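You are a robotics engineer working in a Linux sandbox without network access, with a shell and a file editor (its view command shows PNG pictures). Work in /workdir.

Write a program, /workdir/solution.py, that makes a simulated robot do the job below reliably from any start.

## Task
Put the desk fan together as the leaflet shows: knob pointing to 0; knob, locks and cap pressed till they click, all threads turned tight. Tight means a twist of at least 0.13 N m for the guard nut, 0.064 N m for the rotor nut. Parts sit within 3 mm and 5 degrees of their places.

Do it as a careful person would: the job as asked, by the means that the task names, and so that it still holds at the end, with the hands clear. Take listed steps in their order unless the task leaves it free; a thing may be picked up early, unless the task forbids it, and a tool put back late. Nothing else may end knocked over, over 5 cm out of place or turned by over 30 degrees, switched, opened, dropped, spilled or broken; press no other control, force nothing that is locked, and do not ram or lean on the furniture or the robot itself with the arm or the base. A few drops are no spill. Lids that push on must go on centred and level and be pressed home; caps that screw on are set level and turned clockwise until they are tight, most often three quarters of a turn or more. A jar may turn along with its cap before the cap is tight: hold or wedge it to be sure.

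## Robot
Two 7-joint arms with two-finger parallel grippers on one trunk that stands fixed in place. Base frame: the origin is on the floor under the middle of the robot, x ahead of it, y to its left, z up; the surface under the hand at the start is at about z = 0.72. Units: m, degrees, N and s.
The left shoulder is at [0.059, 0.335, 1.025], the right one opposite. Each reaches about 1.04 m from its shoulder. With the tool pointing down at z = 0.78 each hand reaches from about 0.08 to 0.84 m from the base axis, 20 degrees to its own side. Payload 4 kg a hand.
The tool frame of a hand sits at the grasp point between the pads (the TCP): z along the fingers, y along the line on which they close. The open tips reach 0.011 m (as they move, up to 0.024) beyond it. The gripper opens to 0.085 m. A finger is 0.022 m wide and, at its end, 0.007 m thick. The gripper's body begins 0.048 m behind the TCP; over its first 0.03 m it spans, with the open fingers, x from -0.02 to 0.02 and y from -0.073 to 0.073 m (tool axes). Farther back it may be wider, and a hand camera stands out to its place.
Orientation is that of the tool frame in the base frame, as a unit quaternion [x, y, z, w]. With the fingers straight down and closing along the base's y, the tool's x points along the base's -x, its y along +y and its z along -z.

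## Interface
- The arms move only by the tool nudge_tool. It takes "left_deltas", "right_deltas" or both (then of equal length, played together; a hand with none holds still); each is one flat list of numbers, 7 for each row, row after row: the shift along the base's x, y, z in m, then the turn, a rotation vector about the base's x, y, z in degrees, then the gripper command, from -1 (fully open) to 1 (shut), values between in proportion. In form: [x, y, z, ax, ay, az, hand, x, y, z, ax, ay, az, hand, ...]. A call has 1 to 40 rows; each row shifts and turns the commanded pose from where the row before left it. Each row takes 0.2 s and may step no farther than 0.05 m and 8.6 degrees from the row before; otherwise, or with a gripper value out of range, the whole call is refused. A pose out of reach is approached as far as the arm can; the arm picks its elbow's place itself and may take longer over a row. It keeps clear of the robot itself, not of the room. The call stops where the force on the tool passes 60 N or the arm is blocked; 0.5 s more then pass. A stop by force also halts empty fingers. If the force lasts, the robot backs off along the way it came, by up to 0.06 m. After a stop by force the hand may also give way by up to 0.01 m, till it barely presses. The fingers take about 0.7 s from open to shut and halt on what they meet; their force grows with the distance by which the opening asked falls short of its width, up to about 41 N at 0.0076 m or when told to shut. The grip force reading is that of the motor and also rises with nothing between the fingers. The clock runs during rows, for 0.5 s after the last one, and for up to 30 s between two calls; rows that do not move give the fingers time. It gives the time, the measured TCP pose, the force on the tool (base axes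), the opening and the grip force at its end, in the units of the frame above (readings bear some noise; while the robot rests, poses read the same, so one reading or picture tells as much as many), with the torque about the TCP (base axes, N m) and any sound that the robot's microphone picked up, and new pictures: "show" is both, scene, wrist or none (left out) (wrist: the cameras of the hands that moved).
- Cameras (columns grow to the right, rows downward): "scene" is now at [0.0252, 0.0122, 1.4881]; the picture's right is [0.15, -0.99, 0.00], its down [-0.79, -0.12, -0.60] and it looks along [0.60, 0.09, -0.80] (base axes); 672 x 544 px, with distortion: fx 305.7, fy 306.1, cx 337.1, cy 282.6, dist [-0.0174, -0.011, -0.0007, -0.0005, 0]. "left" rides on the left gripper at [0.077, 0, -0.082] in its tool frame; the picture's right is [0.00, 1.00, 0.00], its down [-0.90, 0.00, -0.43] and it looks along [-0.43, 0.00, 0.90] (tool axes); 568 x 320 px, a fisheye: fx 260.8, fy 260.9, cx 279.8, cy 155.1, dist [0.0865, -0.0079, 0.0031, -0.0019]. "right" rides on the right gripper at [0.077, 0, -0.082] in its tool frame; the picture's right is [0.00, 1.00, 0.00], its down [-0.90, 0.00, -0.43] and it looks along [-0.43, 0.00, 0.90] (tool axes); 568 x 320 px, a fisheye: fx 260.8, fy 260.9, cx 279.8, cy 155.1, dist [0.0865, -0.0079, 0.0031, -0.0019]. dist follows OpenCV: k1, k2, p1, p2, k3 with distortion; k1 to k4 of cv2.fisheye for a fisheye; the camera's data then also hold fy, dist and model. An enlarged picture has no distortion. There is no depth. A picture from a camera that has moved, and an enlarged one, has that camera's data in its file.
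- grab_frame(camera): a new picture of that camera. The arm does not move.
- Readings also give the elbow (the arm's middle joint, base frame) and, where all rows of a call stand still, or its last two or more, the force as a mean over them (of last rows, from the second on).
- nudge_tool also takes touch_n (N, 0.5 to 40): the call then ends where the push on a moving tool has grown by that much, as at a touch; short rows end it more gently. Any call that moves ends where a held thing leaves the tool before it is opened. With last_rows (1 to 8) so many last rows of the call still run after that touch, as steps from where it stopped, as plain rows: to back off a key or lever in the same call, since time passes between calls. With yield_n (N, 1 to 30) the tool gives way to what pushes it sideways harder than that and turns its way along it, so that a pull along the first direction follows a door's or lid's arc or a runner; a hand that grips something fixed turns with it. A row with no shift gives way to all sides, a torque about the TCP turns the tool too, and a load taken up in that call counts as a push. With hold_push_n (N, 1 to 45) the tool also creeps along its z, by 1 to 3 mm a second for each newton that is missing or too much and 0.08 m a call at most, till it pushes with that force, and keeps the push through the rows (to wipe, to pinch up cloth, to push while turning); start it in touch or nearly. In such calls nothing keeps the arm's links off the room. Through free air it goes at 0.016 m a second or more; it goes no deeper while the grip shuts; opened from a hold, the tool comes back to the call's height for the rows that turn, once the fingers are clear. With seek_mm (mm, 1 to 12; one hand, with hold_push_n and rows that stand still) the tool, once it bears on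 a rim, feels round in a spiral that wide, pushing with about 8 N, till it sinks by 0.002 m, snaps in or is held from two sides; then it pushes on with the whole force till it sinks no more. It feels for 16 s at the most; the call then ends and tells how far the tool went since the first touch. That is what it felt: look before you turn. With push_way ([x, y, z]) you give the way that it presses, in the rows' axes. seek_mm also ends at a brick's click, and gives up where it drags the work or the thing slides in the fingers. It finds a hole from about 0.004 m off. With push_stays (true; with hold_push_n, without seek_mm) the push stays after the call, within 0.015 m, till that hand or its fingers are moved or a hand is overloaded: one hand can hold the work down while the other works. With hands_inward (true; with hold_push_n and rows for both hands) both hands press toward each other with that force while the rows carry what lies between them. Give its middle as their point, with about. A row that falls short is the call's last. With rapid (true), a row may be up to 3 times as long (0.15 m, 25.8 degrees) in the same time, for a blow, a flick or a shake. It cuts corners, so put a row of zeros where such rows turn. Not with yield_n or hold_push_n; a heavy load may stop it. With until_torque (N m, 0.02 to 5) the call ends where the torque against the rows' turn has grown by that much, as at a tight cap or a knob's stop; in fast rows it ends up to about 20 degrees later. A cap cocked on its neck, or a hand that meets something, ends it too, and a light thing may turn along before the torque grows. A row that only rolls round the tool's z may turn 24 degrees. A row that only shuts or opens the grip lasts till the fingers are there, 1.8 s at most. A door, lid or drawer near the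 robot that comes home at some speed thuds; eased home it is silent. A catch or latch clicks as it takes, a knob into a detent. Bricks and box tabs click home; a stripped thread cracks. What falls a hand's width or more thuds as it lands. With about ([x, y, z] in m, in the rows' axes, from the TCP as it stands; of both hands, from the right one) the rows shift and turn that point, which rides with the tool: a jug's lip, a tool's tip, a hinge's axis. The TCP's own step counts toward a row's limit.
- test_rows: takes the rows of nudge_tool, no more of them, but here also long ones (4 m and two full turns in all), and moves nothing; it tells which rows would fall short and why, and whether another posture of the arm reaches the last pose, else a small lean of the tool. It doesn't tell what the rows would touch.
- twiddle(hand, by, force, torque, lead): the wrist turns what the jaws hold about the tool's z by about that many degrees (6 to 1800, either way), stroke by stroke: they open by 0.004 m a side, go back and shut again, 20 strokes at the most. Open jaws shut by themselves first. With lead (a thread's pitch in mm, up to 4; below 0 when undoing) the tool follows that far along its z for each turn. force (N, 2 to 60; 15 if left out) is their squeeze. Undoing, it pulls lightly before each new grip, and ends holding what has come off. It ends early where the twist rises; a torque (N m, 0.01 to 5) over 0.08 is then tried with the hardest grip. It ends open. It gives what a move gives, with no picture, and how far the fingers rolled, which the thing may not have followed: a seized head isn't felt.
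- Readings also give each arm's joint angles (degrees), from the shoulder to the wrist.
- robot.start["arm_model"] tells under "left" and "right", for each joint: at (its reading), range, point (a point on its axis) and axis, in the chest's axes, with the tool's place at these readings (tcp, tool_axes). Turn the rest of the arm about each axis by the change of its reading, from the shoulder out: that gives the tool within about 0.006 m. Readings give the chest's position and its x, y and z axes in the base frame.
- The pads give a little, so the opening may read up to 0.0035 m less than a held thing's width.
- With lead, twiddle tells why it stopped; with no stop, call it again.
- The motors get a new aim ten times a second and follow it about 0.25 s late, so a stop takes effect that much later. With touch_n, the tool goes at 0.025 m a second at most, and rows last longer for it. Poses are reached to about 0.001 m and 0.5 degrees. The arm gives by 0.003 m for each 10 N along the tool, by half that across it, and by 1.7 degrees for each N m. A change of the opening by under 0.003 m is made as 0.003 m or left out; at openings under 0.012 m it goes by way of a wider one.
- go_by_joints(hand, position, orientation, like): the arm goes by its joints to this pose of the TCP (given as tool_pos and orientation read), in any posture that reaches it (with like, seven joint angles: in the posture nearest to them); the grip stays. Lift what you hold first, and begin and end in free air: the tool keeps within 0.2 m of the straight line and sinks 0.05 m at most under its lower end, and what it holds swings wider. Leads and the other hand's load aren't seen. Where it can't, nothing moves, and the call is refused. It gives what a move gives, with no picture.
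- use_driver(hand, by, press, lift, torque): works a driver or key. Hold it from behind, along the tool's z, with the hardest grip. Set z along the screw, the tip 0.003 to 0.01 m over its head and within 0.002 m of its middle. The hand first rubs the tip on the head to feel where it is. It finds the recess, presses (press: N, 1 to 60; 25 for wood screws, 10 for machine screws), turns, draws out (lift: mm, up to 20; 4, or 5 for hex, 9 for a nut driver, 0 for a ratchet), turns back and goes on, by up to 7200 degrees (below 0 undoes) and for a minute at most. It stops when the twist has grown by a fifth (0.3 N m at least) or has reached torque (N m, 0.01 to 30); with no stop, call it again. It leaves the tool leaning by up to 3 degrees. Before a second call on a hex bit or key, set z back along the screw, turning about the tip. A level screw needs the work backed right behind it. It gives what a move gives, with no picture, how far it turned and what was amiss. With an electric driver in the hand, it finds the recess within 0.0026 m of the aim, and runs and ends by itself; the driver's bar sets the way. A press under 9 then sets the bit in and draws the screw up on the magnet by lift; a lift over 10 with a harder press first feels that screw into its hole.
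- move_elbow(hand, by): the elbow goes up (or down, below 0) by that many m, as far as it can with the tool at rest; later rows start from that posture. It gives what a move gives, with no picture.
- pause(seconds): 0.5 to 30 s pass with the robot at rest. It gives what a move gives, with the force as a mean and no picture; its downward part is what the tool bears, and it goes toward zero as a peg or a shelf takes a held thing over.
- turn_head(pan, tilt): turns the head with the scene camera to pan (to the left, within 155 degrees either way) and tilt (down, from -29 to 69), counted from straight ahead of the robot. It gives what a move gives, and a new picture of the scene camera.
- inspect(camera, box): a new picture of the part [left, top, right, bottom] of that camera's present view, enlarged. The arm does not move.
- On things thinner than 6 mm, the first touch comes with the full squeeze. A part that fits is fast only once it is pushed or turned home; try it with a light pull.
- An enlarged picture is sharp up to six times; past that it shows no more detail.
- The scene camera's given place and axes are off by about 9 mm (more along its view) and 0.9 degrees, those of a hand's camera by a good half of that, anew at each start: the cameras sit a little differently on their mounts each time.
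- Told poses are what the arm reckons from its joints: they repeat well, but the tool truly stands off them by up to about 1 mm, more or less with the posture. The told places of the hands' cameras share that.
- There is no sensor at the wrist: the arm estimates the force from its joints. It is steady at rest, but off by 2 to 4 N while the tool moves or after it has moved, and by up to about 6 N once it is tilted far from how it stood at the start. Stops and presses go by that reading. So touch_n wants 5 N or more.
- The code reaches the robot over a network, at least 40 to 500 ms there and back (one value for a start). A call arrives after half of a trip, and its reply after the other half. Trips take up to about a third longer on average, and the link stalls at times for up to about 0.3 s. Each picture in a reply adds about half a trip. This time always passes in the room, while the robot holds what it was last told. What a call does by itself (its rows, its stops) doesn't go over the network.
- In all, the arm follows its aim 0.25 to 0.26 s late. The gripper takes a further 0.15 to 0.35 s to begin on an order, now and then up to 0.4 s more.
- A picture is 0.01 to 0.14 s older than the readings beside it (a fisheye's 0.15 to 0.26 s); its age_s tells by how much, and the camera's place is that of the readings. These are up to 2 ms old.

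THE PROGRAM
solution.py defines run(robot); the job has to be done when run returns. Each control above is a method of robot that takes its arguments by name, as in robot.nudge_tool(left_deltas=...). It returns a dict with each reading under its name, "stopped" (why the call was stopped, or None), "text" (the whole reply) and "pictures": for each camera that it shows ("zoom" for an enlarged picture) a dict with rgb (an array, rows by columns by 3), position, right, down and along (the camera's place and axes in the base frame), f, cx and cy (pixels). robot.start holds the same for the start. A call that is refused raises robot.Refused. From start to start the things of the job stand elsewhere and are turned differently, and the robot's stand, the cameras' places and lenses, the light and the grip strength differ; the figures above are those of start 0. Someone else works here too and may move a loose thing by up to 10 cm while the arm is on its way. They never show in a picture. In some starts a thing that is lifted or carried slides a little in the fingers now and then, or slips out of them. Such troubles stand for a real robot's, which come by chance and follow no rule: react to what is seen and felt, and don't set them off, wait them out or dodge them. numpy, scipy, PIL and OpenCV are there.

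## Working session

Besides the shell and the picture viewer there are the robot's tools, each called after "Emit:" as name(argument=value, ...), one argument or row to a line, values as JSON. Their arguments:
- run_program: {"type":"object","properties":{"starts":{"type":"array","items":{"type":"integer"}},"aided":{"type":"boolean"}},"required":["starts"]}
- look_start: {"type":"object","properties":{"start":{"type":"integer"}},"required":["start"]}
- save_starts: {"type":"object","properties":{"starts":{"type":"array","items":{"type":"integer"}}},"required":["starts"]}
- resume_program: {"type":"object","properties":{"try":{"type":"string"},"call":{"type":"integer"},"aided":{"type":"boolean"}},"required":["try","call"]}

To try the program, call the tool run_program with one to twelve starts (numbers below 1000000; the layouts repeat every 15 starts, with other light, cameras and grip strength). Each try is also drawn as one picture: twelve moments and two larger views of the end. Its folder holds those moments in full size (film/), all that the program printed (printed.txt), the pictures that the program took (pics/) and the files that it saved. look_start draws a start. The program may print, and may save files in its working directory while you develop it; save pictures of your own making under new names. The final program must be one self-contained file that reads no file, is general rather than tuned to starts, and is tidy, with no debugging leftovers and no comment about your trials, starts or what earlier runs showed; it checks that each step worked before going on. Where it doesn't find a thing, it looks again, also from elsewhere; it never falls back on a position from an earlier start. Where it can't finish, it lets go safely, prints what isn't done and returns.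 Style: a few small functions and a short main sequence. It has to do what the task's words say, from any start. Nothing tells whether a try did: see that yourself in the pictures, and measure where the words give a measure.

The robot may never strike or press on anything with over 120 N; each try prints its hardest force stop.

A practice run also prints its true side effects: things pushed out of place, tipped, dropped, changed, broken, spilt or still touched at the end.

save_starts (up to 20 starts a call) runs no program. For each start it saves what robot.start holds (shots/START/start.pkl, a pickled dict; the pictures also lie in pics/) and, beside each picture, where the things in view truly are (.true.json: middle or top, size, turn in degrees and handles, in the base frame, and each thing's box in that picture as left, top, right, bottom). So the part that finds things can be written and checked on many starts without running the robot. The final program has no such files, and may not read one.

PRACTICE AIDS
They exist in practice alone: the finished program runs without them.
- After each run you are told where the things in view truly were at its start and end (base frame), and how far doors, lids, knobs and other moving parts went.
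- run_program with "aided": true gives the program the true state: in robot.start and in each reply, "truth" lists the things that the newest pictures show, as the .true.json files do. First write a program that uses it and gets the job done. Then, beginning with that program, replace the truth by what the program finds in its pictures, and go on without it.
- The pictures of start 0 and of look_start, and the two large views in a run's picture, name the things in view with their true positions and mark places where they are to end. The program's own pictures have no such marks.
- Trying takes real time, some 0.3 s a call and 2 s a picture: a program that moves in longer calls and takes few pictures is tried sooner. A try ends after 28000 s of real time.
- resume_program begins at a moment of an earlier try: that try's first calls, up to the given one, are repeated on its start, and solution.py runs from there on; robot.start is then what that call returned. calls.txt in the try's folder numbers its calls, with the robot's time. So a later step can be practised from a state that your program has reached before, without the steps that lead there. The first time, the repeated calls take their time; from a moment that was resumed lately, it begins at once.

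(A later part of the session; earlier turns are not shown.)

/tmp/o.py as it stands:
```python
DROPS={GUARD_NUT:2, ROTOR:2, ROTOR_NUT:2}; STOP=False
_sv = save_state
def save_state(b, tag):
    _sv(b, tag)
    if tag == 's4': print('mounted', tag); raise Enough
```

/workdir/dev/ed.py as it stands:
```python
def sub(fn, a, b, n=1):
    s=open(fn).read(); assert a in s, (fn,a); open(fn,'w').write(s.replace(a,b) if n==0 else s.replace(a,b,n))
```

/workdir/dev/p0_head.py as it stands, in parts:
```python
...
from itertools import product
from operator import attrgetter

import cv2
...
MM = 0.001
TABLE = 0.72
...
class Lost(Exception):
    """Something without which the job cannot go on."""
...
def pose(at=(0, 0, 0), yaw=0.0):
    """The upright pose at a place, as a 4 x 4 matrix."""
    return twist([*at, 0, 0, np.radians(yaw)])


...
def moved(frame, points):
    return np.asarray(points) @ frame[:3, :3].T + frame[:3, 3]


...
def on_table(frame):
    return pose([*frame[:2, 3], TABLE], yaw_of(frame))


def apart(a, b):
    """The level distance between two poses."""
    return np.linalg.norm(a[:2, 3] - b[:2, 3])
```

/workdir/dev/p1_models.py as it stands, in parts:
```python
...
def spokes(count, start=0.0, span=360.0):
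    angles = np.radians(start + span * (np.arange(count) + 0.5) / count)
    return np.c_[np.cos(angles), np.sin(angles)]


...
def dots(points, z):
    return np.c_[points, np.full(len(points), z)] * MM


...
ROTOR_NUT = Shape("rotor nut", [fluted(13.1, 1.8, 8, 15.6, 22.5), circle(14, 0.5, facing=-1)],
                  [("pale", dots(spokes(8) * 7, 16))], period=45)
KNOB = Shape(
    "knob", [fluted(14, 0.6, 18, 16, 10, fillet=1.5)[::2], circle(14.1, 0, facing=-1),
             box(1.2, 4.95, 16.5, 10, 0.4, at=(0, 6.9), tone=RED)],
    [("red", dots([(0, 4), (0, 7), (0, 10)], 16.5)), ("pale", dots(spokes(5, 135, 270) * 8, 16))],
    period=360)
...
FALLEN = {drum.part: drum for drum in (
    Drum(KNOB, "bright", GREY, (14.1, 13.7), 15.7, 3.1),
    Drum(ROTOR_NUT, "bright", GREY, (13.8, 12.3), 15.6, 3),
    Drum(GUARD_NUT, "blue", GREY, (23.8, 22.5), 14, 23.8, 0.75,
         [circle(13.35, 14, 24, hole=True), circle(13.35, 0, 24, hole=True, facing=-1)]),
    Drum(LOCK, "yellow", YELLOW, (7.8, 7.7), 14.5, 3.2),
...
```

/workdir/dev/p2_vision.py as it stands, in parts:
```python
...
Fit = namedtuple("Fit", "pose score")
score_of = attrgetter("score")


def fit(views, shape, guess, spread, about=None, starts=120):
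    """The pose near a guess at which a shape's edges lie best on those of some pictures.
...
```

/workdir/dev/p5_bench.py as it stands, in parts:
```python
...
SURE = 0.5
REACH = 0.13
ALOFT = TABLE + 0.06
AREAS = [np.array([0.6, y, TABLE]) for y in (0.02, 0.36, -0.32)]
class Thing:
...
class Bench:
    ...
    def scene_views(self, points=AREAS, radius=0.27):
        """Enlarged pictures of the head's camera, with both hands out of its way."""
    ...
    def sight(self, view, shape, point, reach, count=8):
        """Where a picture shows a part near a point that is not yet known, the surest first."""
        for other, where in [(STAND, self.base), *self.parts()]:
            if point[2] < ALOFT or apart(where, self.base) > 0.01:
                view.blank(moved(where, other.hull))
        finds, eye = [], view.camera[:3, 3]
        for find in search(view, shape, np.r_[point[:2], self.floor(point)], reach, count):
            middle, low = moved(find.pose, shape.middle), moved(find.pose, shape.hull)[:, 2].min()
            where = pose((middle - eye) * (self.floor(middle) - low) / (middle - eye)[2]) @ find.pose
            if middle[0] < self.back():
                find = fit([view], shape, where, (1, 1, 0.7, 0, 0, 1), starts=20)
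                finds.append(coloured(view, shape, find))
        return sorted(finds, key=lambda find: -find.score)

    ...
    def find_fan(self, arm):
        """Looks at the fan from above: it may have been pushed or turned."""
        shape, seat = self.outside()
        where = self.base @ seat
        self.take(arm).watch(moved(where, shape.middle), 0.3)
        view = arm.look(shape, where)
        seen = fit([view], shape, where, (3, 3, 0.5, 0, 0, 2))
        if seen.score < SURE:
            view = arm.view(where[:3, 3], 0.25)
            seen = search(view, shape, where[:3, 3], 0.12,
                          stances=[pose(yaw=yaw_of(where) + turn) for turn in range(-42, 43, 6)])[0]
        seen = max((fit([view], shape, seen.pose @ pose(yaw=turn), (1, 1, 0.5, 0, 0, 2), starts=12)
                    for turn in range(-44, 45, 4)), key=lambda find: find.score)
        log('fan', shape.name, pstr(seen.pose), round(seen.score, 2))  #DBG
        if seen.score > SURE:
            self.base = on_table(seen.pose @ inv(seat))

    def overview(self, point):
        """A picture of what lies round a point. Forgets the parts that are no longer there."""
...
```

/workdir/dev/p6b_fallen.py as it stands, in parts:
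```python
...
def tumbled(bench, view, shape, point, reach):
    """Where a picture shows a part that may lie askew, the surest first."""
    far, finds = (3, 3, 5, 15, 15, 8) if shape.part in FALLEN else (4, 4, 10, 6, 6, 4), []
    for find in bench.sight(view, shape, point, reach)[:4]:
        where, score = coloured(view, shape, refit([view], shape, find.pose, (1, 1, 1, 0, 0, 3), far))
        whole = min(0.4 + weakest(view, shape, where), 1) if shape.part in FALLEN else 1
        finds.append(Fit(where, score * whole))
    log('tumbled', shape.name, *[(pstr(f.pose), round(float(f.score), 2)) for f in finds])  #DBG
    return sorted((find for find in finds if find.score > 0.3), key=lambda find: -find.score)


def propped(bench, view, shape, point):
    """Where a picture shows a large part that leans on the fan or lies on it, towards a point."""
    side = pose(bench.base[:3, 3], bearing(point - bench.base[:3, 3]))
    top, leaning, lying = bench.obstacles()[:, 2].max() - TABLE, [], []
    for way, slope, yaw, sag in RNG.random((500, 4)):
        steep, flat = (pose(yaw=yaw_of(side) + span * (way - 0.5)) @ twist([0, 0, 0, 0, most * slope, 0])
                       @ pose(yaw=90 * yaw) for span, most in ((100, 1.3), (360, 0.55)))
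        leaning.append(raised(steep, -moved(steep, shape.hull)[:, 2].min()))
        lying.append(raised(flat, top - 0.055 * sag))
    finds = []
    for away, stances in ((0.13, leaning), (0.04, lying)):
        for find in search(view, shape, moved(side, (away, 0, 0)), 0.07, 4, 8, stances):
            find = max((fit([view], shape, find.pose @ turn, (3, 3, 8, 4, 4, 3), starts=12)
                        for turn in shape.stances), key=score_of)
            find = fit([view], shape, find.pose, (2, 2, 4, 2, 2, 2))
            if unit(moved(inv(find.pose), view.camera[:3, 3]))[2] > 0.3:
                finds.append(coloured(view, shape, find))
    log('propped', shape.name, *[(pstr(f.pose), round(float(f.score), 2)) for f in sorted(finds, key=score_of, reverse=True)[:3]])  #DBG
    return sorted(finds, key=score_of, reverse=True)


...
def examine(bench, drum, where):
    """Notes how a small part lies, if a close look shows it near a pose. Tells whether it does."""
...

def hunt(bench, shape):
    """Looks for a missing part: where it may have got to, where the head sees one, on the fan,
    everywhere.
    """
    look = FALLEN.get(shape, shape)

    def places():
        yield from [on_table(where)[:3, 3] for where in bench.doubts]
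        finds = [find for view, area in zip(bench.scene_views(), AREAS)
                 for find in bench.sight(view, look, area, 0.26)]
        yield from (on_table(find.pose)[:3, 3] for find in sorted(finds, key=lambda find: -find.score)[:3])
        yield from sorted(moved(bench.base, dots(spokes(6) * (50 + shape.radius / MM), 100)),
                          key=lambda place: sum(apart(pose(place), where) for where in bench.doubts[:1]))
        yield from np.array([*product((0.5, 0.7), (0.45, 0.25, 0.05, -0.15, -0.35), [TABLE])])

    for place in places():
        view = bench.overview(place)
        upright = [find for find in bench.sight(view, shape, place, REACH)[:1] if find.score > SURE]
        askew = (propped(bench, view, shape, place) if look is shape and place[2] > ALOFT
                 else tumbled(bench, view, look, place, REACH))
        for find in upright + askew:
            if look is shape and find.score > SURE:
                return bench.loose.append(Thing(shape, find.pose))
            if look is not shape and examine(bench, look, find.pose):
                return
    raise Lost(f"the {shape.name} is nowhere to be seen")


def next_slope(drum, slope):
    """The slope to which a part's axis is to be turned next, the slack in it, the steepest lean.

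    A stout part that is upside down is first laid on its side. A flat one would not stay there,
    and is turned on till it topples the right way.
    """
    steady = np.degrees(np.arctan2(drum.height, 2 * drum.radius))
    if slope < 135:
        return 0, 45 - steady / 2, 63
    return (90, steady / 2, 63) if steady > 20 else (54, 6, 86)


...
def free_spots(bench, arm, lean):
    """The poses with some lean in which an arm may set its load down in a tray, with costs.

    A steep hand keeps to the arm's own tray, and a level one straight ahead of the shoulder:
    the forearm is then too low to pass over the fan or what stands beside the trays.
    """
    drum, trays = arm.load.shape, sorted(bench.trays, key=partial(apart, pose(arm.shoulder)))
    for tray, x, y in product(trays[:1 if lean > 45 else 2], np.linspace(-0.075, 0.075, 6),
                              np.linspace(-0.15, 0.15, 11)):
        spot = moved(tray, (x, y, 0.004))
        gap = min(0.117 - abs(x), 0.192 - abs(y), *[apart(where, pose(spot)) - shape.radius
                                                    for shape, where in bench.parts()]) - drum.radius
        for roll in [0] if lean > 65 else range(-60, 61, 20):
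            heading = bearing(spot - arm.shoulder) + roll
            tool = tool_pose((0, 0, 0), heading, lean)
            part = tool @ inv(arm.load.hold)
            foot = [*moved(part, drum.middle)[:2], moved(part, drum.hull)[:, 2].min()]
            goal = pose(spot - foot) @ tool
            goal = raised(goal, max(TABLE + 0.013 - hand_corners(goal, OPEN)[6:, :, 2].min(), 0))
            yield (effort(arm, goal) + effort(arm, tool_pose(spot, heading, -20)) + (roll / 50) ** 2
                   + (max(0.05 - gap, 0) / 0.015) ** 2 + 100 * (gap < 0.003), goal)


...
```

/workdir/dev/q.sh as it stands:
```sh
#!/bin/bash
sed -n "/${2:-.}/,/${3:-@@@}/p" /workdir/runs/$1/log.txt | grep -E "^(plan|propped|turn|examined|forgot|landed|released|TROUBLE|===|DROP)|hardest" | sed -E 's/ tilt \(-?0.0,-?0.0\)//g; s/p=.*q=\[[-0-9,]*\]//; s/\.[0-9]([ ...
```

View /tmp/m.png

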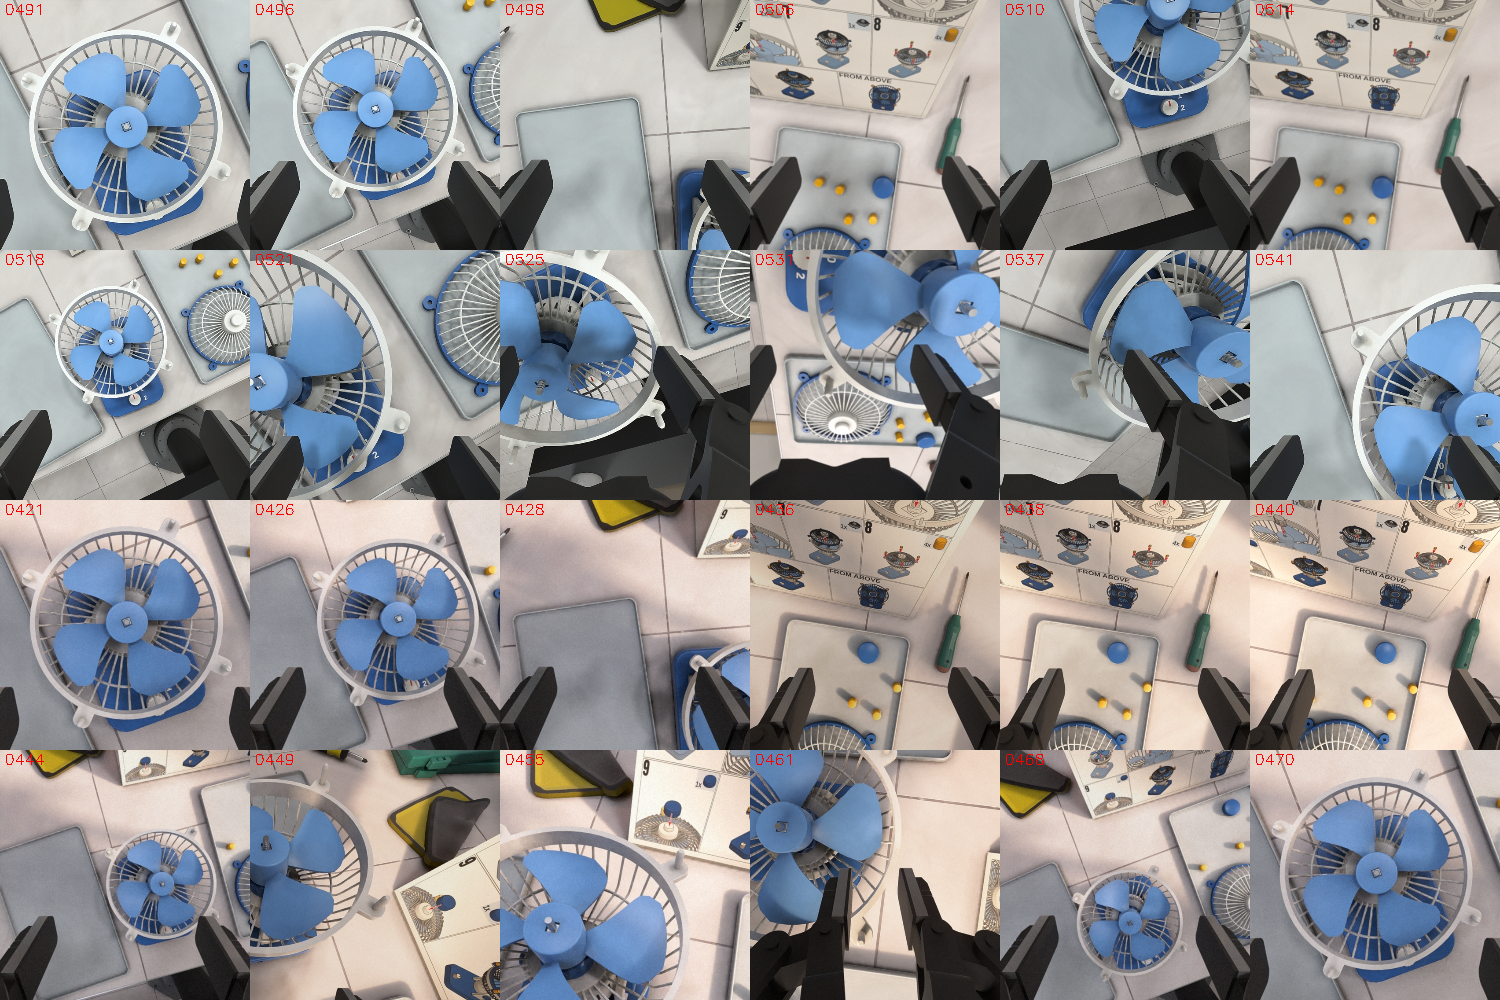

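```bash
cd /workdir/dev; python3 - <<'EOF'
from ed import sub
s=open('p6b_fallen.py').read()
a=s.index('def hunt(');b=s.index('def next_slope')
s=s[:a]+'''def haunts(bench, shape):
    """Where to look for a part: where it was, where the head sees one, on the fan, everywhere.

    Small white parts are not looked for on the fan: they can't be told from its wires.
    """
    yield from [on_table(where)[:3, 3] for where in bench.doubts]
    finds = [find for view, area in zip(bench.scene_views(), AREAS)
             for find in bench.sight(view, FALLEN.get(shape, shape), area, 0.26)]
    yield from (on_table(find.pose)[:3, 3] for find in ranked(finds)[:3])
    if shape not in (KNOB, ROTOR_NUT):
        ring = moved(bench.base, dots(spokes(6) * (50 + shape.radius / MM), 100))
        yield from sorted(ring, key=lambda place: sum(
            apart(pose(place), where) for where in bench.doubts[:1]))
    yield from np.array([*product((0.5, 0.7), (0.45, 0.25, 0.05, -0.15, -0.35), [TABLE])])


def hunt(bench, shape):
    """Looks for a missing part till it is found, and notes how it lies."""
    look = FALLEN.get(shape, shape)
    for place in haunts(bench, shape):
        view = bench.overview(place)
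        upright = [find for find in bench.sight(view, shape, place, REACH)[:1] if find.score > SURE]
        askew = (propped(bench, view, shape, place) if look is shape and place[2] > ALOFT
                 else tumbled(bench, view, look, place, REACH))
        for find in upright + askew:
            if look is shape and find.score > SURE:
                return bench.loose.append(Thing(shape, find.pose))
            if look is not shape and examine(bench, look, find.pose):
                return
    raise Lost(f"the {shape.name} is nowhere to be seen")


'''+s[b:]
s=s.replace("return sorted(finds, key=score_of, reverse=True)","return ranked(finds)").replace("sorted(finds, key=score_of, reverse=True)","ranked(finds)")
s=s.replace('''            find = max((fit([view], shape, find.pose @ turn, (3, 3, 8, 4, 4, 3), starts=12)
                        for turn in shape.stances), key=score_of)
''','''            find = ranked(fit([view], shape, find.pose @ turn, (3, 3, 8, 4, 4, 3), starts=12)
                          for turn in shape.stances)[0]
''')
s=s.replace("return sorted((find for find in finds if find.score > 0.3), key=lambda find: -find.score)","return ranked(find for find in finds if find.score > 0.3)")
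s=s.replace('''+ (max(0.05 - gap, 0) / 0.015) ** 2 + 100 * (gap < 0.003), goal)''','''+ (max(0.05 - gap, 0) / 0.015) ** 2 + 100 * (gap < 0.003) + clutter / 3, goal)''')
s=s.replace('''        for roll in [0] if lean > 65''','''        clutter = sum(apart(thing.pose, tray) < 0.2 for thing in bench.loose)
        for roll in [0] if lean > 65''')
open('p6b_fallen.py','w').write(s)
sub('p2_vision.py','''score_of = attrgetter("score")
''','''

def ranked(finds):
    return sorted(finds, key=lambda find: -find.score)
''')
sub('p0_head.py',"from operator import attrgetter\n","")
sub('p2b_search.py',"return sorted(finds, key=lambda find: -find.score)","return ranked(finds)")
sub('p5_bench.py',"return sorted(finds, key=lambda find: -find.score)","return ranked(finds)")
sub('p5_bench.py','''        seen = max((fit([view], shape, seen.pose @ pose(yaw=turn), (1, 1, 0.5, 0, 0, 2), starts=12)
                    for turn in range(-44, 45, 4)), key=lambda find: find.score)
''','''        seen = ranked(fit([view], shape, seen.pose @ pose(yaw=turn), (1, 1, 0.5, 0, 0, 2), starts=12)
                      for turn in range(-44, 45, 4))[0]
''')
EOF
echo 'DROPS={KNOB:1, LOCK:3, CAP:2}; STOP=False' > /tmp/o.py; ./b.sh e_way.py /tmp/o.py; grep -n "key=lambda find" p*.py
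```

```text
p2_vision.py:109:    return sorted(finds, key=lambda find: -find.score)
p5_bench.py:182:            where, score = max(finds, key=lambda find: find.score, default=(None, 0))
```

Emit:
run_program(
  starts=[320,321,322,323,324,325],
  aided=true,
)

```text
start 320: the program ran to its end; ended at 1205 s after 450 calls; force stops 0; side effects: none; picture: runs/049_start320/film.png
truly, at the start (base frame, m): desk fan base middle [0.585, 0.096, 0.798], turned -32.0 degrees; rear fan guard middle [0.552, 0.37, 0.753], turned -90.0 degrees; fan rotor middle [0.75, 0.405, 0.737], turned -45.0 degrees; front fan guard middle [0.552, -0.17, 0.748], turned -90.0 degrees; speed knob middle [0.771, -0.071, 0.732], turned -45.0 degrees; guard nut middle [0.705, 0.282, 0.731], turned -90.0 degrees; rotor nut middle [0.78, 0.282, 0.732], turned -90.0 degrees; guard lock middle [0.673, -0.093, 0.731], turned -166.0 degrees; guard lock middle [0.756, -0.3, 0.727], turned -129.0 degrees; guard lock middle [0.615, -0.304, 0.727], turned 111.0 degrees; guard lock middle [0.718, -0.133, 0.731], turned -70.0 degrees; centre cap middle [0.796, -0.242, 0.73], turned 153.0 degrees; guard draining tray middle [0.64, -0.17, 0.726], turned -90.0 degrees; rotor draining tray middle [0.64, 0.37, 0.726], turned -90.0 degrees; screwdriver middle [0.88, -0.369, 0.731], turned 84.0 degrees
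truly, at the end (base frame, m): desk fan base middle [0.584, 0.097, 0.798], turned -31.0 degrees; rear fan guard middle [0.605, 0.131, 0.849], turned -121.0 degrees; fan rotor middle [0.605, 0.131, 0.855], turned -121.0 degrees; front fan guard middle [0.605, 0.131, 0.888], turned -31.0 degrees; speed knob middle [0.542, 0.027, 0.757], turned -32.0 degrees; guard nut middle [0.605, 0.131, 0.832], turned 171.0 degrees; rotor nut middle [0.605, 0.131, 0.876], turned -61.0 degrees; guard lock middle [0.923, -0.357, 0.727], turned -8.0 degrees; guard lock middle [0.756, -0.3, 0.727], turned -129.0 degrees; guard lock middle [0.615, -0.304, 0.727], turned 111.0 degrees; guard lock middle [0.718, -0.133, 0.731], turned -70.0 degrees; centre cap middle [0.796, -0.242, 0.73], turned 153.0 degrees; cabinet top panel middle [0.534, -0.715, 0.74], turned -94.0 degrees; rotor draining tray middle [0.64, 0.37, 0.726], turned -90.0 degrees
truly, parts that move: left pink door pivot pin slides from 0 (shut) to 8 (open) mm: -0 at the start, -0 to -0 on the way, -0 at the end; right orange cabinet door turns from 0 (shut) to 150 (open) degrees: 0 at the start, 0 to 0 on the way, 0 at the end; right pink door pivot pin slides from 0 (shut) to 8 (open) mm: -0 at the start, -0 to -0 on the way, -0 at the end; left teal door pivot pin slides from 0 (shut) to 8 (open) mm: -0 at the start, -0 to -0 on the way, -0 at the end; left teal door handle screw turns from 0 (shut) to 720 (open) degrees: -0 at the start, -0 to -0 on the way, -0 at the end
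DROP knob 87 [([106, -174, 18], 90)]
Trying again: the fingers missed the knob.
DROP lock 390 [([525, -254, 7], 180)]
Giving up: the lock is nowhere to be seen. Not done: lock, lock, lock, lock, cap

start 321: the program ran to its end; ended at 1171 s after 419 calls; force stops 0; side effects: df lock0 on the floor; picture: runs/049_start321/film.png
truly, at the start (base frame, m): desk fan base middle [0.564, 0.043, 0.798], turned -77.0 degrees; rear fan guard middle [0.498, 0.299, 0.753], turned -86.0 degrees; fan rotor middle [0.693, 0.349, 0.737], turned -41.0 degrees; front fan guard middle [0.494, -0.229, 0.748], turned -89.0 degrees; speed knob middle [0.728, -0.155, 0.732], turned 0.0 degrees; guard nut middle [0.658, 0.223, 0.731], turned -86.0 degrees; rotor nut middle [0.732, 0.229, 0.732], turned -86.0 degrees; guard lock middle [0.626, -0.232, 0.731], turned 68.0 degrees; guard lock middle [0.635, -0.272, 0.731], turned -20.0 degrees; guard lock middle [0.674, -0.202, 0.731], turned 163.0 degrees; guard lock middle [0.644, -0.306, 0.731], turned -89.0 degrees; centre cap middle [0.74, -0.256, 0.73], turned -121.0 degrees; guard draining tray middle [0.582, -0.227, 0.726], turned -89.0 degrees; rotor draining tray middle [0.586, 0.305, 0.726], turned -86.0 degrees; screwdriver middle [0.83, -0.419, 0.731], turned 84.0 degrees; desk fan leaflet middle [0.908, -0.17, 0.853], turned -90.0 degrees
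truly, at the end (base frame, m): desk fan base middle [0.564, 0.044, 0.798], turned -77.0 degrees; rear fan guard middle [0.603, 0.052, 0.849], turned -77.0 degrees; fan rotor middle [0.603, 0.053, 0.855], turned -76.0 degrees; front fan guard middle [0.603, 0.052, 0.888], turned -77.0 degrees; speed knob middle [0.484, 0.025, 0.757], turned -77.0 degrees; guard nut middle [0.603, 0.053, 0.832], turned 152.0 degrees; rotor nut middle [0.603, 0.053, 0.876], turned -62.0 degrees; guard lock middle [0.312, 0.023, 0.007], turned -162.0 degrees; guard lock middle [0.635, -0.272, 0.731], turned -20.0 degrees; guard lock middle [0.674, -0.202, 0.731], turned 163.0 degrees; guard lock middle [0.572, -0.136, 0.731], turned -44.0 degrees; centre cap middle [0.74, -0.256, 0.73], turned -121.0 degrees; cabinet top panel middle [0.484, -0.765, 0.74], turned -94.0 degrees; right pink door pivot pin middle [0.658, 0.749, 0.866], slid to -0.0 (shut 0.0, open 0.008); rotor draining tray middle [0.586, 0.305, 0.726], turned -86.0 degrees
truly, parts that move: right pink door pivot pin slides from 0 (shut) to 8 (open) mm: -0 at the start, -0 to -0 on the way, -0 at the end; left teal door pivot pin slides from 0 (shut) to 8 (open) mm: -0 at the start, -0 to -0 on the way, -0 at the end; right orange cabinet door turns from 0 (shut) to 150 (open) degrees: 0 at the start, 0 to 0 on the way, 0 at the end; right teal door handle screw turns from 0 (shut) to 720 (open) degrees: 0 at the start, 0 to 0 on the way, 0 at the end; left pink door pivot pin slides from 0 (shut) to 8 (open) mm: -0 at the start, -0 to -0 on the way, -0 at the end; right pink door handle screw turns from 0 (shut) to 720 (open) degrees: 0 at the start, 0 to 0 on the way, 0 at the end; left teal door handle screw turns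 from 0 (shut) to 720 (open) degrees: -0 at the start, -0 to -0 on the way, -0 at the end
DROP knob 91 [([43, -88, 36], 0)]
DROP lock 326 [([177, -72, 11], 0)]
DROP lock 353 [([-37, -290, -713], 90)]
Giving up: the lock is nowhere to be seen. Not done: lock, lock, lock, lock, cap

start 322: the program ran to its end; ended at 1210 s after 451 calls; force stops 0; side effects: df lock0 on the floor; picture: runs/049_start322/film.png
truly, at the start (base frame, m): desk fan base middle [0.61, 0.042, 0.798], turned 178.0 degrees; rear fan guard middle [0.541, 0.307, 0.753], turned -90.0 degrees; fan rotor middle [0.739, 0.343, 0.737], turned -45.0 degrees; front fan guard middle [0.578, -0.217, 0.748], turned 2.0 degrees; speed knob middle [0.776, -0.155, 0.732], turned -116.0 degrees; guard nut middle [0.694, 0.22, 0.731], turned -90.0 degrees; rotor nut middle [0.769, 0.22, 0.732], turned -90.0 degrees; guard lock middle [0.7, -0.139, 0.731], turned -90.0 degrees; guard lock middle [0.727, -0.205, 0.731], turned 66.0 degrees; guard lock middle [0.717, -0.351, 0.727], turned -55.0 degrees; guard lock middle [0.7, -0.301, 0.731], turned -90.0 degrees; centre cap middle [0.784, -0.294, 0.73], turned -156.0 degrees; rotor draining tray middle [0.629, 0.308, 0.726], turned -90.0 degrees; guard draining tray middle [0.64, -0.22, 0.726], turned -90.0 degrees
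truly, at the end (base frame, m): desk fan base middle [0.611, 0.042, 0.798], turned 177.0 degrees; rear fan guard middle [0.609, 0.002, 0.849], turned -93.0 degrees; fan rotor middle [0.609, 0.002, 0.855], turned -93.0 degrees; front fan guard middle [0.609, 0.001, 0.888], turned -3.0 degrees; speed knob middle [0.614, 0.124, 0.757], turned 178.0 degrees; guard nut middle [0.609, 0.002, 0.832], turned -51.0 degrees; rotor nut middle [0.609, 0.002, 0.876], turned -77.0 degrees; guard lock middle [0.226, -0.014, 0.007], turned -20.0 degrees; guard lock middle [0.609, -0.174, 0.731], turned -58.0 degrees; guard lock middle [0.717, -0.351, 0.727], turned -55.0 degrees; guard lock middle [0.7, -0.301, 0.731], turned -90.0 degrees; centre cap middle [0.784, -0.294, 0.73], turned -156.0 degrees; cabinet top panel middle [0.534, -0.765, 0.74], turned -94.0 degrees; right pink door pivot pin middle [0.708, 0.749, 0.866], slid to -0.0 (shut 0.0, open 0.008); rotor draining tray middle [0.629, 0.308, 0.726], turned -90.0 degrees
truly, parts that move: right pink door pivot pin slides from 0 (shut) to 8 (open) mm: -0 at the start, -0 to -0 on the way, -0 at the end; right orange cabinet door turns from 0 (shut) to 150 (open) degrees: 0 at the start, 0 to 0 on the way, 0 at the end; left teal door handle screw turns from 0 (shut) to 720 (open) degrees: -0 at the start, -0 to -0 on the way, -0 at the end; left teal door pivot pin slides from 0 (shut) to 8 (open) mm: -0 at the start, -0 to -0 on the way, -0 at the end
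DROP knob 85 [([17, -91, 36], 0)]
DROP lock 314 [([207, -65, 7], 90)]
DROP lock 381 [([383, 34, -713], 90)]
Giving up: the lock is nowhere to be seen. Not done: lock, lock, lock, lock, cap

start 323: the program ran to its end; ended at 1143 s after 410 calls; force stops 0; side effects: none; picture: runs/049_start323/film.png
truly, at the start (base frame, m): desk fan base middle [0.546, -0.06, 0.798], turned -10.0 degrees; rear fan guard middle [0.503, 0.202, 0.753], turned -87.0 degrees; fan rotor middle [0.698, 0.248, 0.737], turned -42.0 degrees; front fan guard middle [0.502, -0.32, 0.748], turned -90.0 degrees; speed knob middle [0.736, -0.294, 0.732], turned -35.0 degrees; guard nut middle [0.66, 0.123, 0.731], turned -87.0 degrees; rotor nut middle [0.735, 0.127, 0.732], turned -87.0 degrees; guard lock middle [0.625, -0.453, 0.727], turned -113.0 degrees; guard lock middle [0.692, -0.246, 0.731], turned 41.0 degrees; guard lock middle [0.621, -0.314, 0.731], turned -87.0 degrees; guard lock middle [0.626, -0.366, 0.731], turned -46.0 degrees; centre cap middle [0.761, -0.382, 0.73], turned -54.0 degrees; rotor draining tray middle [0.59, 0.207, 0.726], turned -87.0 degrees; guard draining tray middle [0.59, -0.32, 0.726], turned -90.0 degrees
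truly, at the end (base frame, m): desk fan base middle [0.544, -0.058, 0.798], turned -11.0 degrees; rear fan guard middle [0.552, -0.018, 0.849], turned -100.0 degrees; fan rotor middle [0.552, -0.018, 0.855], turned -101.0 degrees; front fan guard middle [0.551, -0.018, 0.888], turned -100.0 degrees; speed knob middle [0.528, -0.138, 0.757], turned -10.0 degrees; guard nut middle [0.552, -0.018, 0.832], turned -79.0 degrees; rotor nut middle [0.552, -0.018, 0.876], turned -86.0 degrees; guard lock middle [0.625, -0.453, 0.727], turned -113.0 degrees; guard lock middle [0.484, -0.052, 0.755], turned 11.0 degrees; guard lock middle [0.621, -0.314, 0.731], turned -87.0 degrees; guard lock middle [0.626, -0.366, 0.731], turned -46.0 degrees; centre cap middle [0.761, -0.382, 0.73], turned -54.0 degrees; right pink door pivot pin middle [0.658, 0.65, 0.866], slid to -0.0 (shut 0.0, open 0.008); right pink door handle screw middle [0.691, 0.633, 0.884], turned to 0.0 degrees (shut 0.0, open 720.0); guard draining tray middle [0.59, -0.32, 0.726], turned -90.0 degrees
truly, parts that move: right pink door pivot pin slides from 0 (shut) to 8 (open) mm: -0 at the start, -0 to -0 on the way, -0 at the end; right pink door handle screw turns from 0 (shut) to 720 (open) degrees: 0 at the start, 0 to 0 on the way, 0 at the end; left teal door handle screw turns from 0 (shut) to 720 (open) degrees: -0 at the start, -0 to -0 on the way, -0 at the end; left teal door pivot pin slides from 0 (shut) to 8 (open) mm: -0 at the start, -0 to -0 on the way, -0 at the end
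DROP knob 85 [([39, -144, 36], 0)]
DROP lock 338 [([-62, -45, 35], 90)]
Giving up: the lock is nowhere to be seen. Not done: lock, lock, lock, lock, cap

start 324: the program ran to its end; ended at 936 s after 451 calls; force stops 0; side effects: none; picture: runs/049_start324/film.png
truly, at the start (base frame, m): desk fan base middle [0.562, 0.027, 0.798], turned -102.0 degrees; rear fan guard middle [0.43, 0.267, 0.753], turned -89.0 degrees; fan rotor middle [0.627, 0.306, 0.737], turned -44.0 degrees; front fan guard middle [0.457, -0.264, 0.748], turned -93.0 degrees; speed knob middle [0.682, -0.232, 0.732], turned -93.0 degrees; guard nut middle [0.584, 0.182, 0.731], turned -89.0 degrees; rotor nut middle [0.659, 0.184, 0.732], turned -89.0 degrees; guard lock middle [0.609, -0.192, 0.731], turned -93.0 degrees; guard lock middle [0.583, -0.269, 0.731], turned -81.0 degrees; guard lock middle [0.661, -0.268, 0.731], turned 65.0 degrees; guard lock middle [0.586, -0.222, 0.731], turned -170.0 degrees; centre cap middle [0.706, -0.358, 0.73], turned -144.0 degrees; rotor draining tray middle [0.518, 0.269, 0.726], turned -89.0 degrees; guard draining tray middle [0.545, -0.269, 0.726], turned -93.0 degrees
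truly, at the end (base frame, m): desk fan base middle [0.562, 0.027, 0.798], turned -102.0 degrees; rear fan guard middle [0.43, 0.267, 0.753], turned -89.0 degrees; fan rotor middle [0.627, 0.306, 0.737], turned -44.0 degrees; front fan guard middle [0.457, -0.264, 0.748], turned -93.0 degrees; speed knob middle [0.413, 0.066, 0.728], turned -147.0 degrees; guard nut middle [0.584, 0.182, 0.731], turned -89.0 degrees; rotor nut middle [0.659, 0.184, 0.732], turned -89.0 degrees; guard lock middle [0.609, -0.192, 0.731], turned -93.0 degrees; guard lock middle [0.583, -0.269, 0.731], turned -81.0 degrees; guard lock middle [0.661, -0.268, 0.731], turned 65.0 degrees; guard lock middle [0.586, -0.222, 0.731], turned -170.0 degrees; centre cap middle [0.706, -0.358, 0.73], turned -144.0 degrees; right pink door pivot pin middle [0.608, 0.699, 0.866], slid to -0.0 (shut 0.0, open 0.008); right pink door handle screw middle [0.641, 0.683, 0.884], turned to 0.0 degrees (shut 0.0, open 720.0); rotor draining tray middle [0.518, 0.269, 0.726], turned -89.0 degrees; guard draining tray middle [0.545, -0.269, 0.726], turned -93.0 degrees
truly, parts that move: right pink door pivot pin slides from 0 (shut) to 8 (open) mm: -0 at the start, -0 to -0 on the way, -0 at the end; right pink door handle screw turns from 0 (shut) to 720 (open) degrees: 0 at the start, 0 to 0 on the way, 0 at the end
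DROP knob 91 [([-7, -197, 8], 180)]
Trying again: there is no room for the hand.
Trying again: there is no room for the hand.
Trying again: there is no room for the hand.
Trying again: there is no room for the hand.
Trying again: there is no room for the hand.
Trying again: there is no room for the hand.
Trying again: there is no room for the hand.
Trying again: there is no room for the hand.
Trying again: there is no room for the hand.
Giving up: it failed too often. Not done: knob, rear guard, guard nut, rotor, rotor nut, front guard, lock, lock, lock, lock, cap

start 325: the program ran to its end; ended at 745 s after 383 calls; force stops 0; side effects: none; picture: runs/049_start325/film.png
truly, at the start (base frame, m): desk fan base middle [0.607, -0.009, 0.798], turned 94.0 degrees; rear fan guard middle [0.552, 0.22, 0.753], turned -90.0 degrees; fan rotor middle [0.75, 0.255, 0.737], turned -45.0 degrees; front fan guard middle [0.562, -0.322, 0.748], turned -92.0 degrees; speed knob middle [0.785, -0.316, 0.732], turned -119.0 degrees; guard nut middle [0.705, 0.132, 0.731], turned -90.0 degrees; rotor nut middle [0.78, 0.132, 0.732], turned -90.0 degrees; guard lock middle [0.691, -0.268, 0.731], turned 169.0 degrees; guard lock middle [0.723, -0.316, 0.731], turned 123.0 degrees; guard lock middle [0.731, -0.245, 0.731], turned -96.0 degrees; guard lock middle [0.695, -0.426, 0.731], turned -122.0 degrees; centre cap middle [0.788, -0.413, 0.73], turned 51.0 degrees; rotor draining tray middle [0.64, 0.22, 0.726], turned -90.0 degrees; guard draining tray middle [0.65, -0.325, 0.726], turned -92.0 degrees
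truly, at the end (base frame, m): desk fan base middle [0.607, -0.009, 0.798], turned 94.0 degrees; rear fan guard middle [0.552, 0.22, 0.753], turned -90.0 degrees; fan rotor middle [0.75, 0.255, 0.737], turned -45.0 degrees; front fan guard middle [0.562, -0.322, 0.748], turned -92.0 degrees; speed knob middle [0.63, 0.031, 0.756], turned -59.0 degrees; guard nut middle [0.705, 0.132, 0.731], turned -90.0 degrees; rotor nut middle [0.78, 0.132, 0.732], turned -90.0 degrees; guard lock middle [0.691, -0.268, 0.731], turned 169.0 degrees; guard lock middle [0.723, -0.316, 0.731], turned 123.0 degrees; guard lock middle [0.731, -0.245, 0.731], turned -96.0 degrees; guard lock middle [0.695, -0.426, 0.731], turned -122.0 degrees; centre cap middle [0.788, -0.413, 0.73], turned 51.0 degrees
truly, parts that move: right orange cabinet door turns from 0 (shut) to 150 (open) degrees: 0 at the start, 0 to 0 on the way, 0 at the end
Trying again: the knob is not where it was.
Trying again: there is no room for the hand.
Trying again: there is no room for the hand.
Trying again: there is no room for the hand.
Trying again: there is no room for the hand.
Trying again: there is no room for the hand.
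Trying again: there is no room for the hand.
Trying again: there is no room for the hand.
Trying again: there is no room for the hand.
Giving up: it failed too often. Not done: knob, rear guard, guard nut, rotor, rotor nut, front guard, lock, lock, lock, lock, cap
```

```bash
cd /workdir/dev; W=170 ./q.sh 049_start324 "=== survey" | head -14; echo; W=170 ./q.sh 049_start325 "=== survey" | head -18; grep -E "^trays" /workdir/runs/049_start32[45]/log.txt | cut -c1-200
```

```text
=== survey call 67 t=127
plan knob cost 0.09 right open 42 lean 20 roll 30 -15 strain 0.00 0.00 room 13.7 3.6 seat yaw 0 at (682,-230,724) yaw -90.5
=== drop knob back 9 (447,27,896) yaw -102.2 tilt (0,0)
TROUBLE dropped on purpose 81
=== drop91 call 91 t=200
DROP knob [([-7, -197, 8], 180)]
examined knob (409,69,734) yaw -180.0 tilt (0,-0) tilt 179 score 0.97 ring 0.99 end -1.00 False
examined knob (409,69,734) yaw -180.0 tilt (0,0) tilt 179 score 0.98 ring 0.99 end -1.00 False
plan turn knob 0.6 left lean -30 roll 54 width 28 at (409,69,734) yaw -180.0 tilt (0,0)
TROUBLE there is no room for the hand 117
examined knob (409,69,734) yaw -180.0 tilt (0,-0) tilt 179 score 0.98 ring 0.99 end -1.00 False
examined knob (409,69,734) yaw -180.0 tilt (0,0) tilt 179 score 0.97 ring 0.99 end -1.00 False
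plan turn knob 0.6 left lean -30 roll 57 width 28 at (409,69,734) yaw -180.0 tilt (0,0)
TROUBLE there is no room for the hand 157

=== survey call 55 t=108
plan knob cost 1.60 right open 42 lean 20 roll 49 -44 strain 0.00 0.00 room 14.2 5.1 seat yaw 80 at (786,-315,724) yaw -119.7
TROUBLE the knob is not where it was 64
examined knob (743,-275,723) yaw -119.1 tilt 0 score 0.77 ring 0.11 end 1.00 True
plan knob cost 1.49 right open 42 lean 20 roll 67 -44 strain 0.07 0.00 room 7.5 5.1 seat yaw 60 at (743,-275,723) yaw -119.1
=== drop knob back 69 (666,31,895) yaw -200.9 tilt (0,-0)
TROUBLE dropped on purpose 87
=== drop95 call 95 t=201
examined knob (627,33,763) yaw -180.0 tilt 180 score 0.99 ring 0.99 end -1.00 False
examined knob (627,33,766) yaw -180.0 tilt (-0,0) tilt 179 score 0.98 ring 0.97 end 1.00 False
plan turn knob 0.6 left lean -30 roll 82 width 28 at (627,33,766) yaw -180.0 tilt (-0,0)
TROUBLE there is no room for the hand 117
examined knob (627,32,763) yaw -180.0 tilt 180 score 0.99 ring 0.99 end -1.00 False
plan turn knob 0.6 left lean -30 roll 87 width 28 at (627,32,763) yaw -180.0
TROUBLE there is no room for the hand 153
examined knob (627,32,763) yaw -180.0 tilt 180 score 0.99 ring 0.99 end -1.00 False
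plan turn knob 0.6 left lean -30 roll 87 width 28 at (627,32,763) yaw -180.0
TROUBLE there is no room for the hand 189
/workdir/runs/049_start324/log.txt:trays (545.5,-267.7,720.3) yaw -93.2 tilt (0.0,0.0) (518.7,268.4,720.2) yaw -88.8 tilt (0.0,0.0) scene [ -4.9249  23.6461 -23.8467   0.       0.       0.    ] missin
/workdir/runs/049_start325/log.txt:trays (651.2,-324.1,720.3) yaw -91.8 tilt (0.0,0.0) (642.5,219.3,720.3) yaw -90.1 tilt (0.0,0.0) scene [ 8.3192  3.8747 -9.3298  0.      0.      0.    ] missing []
```

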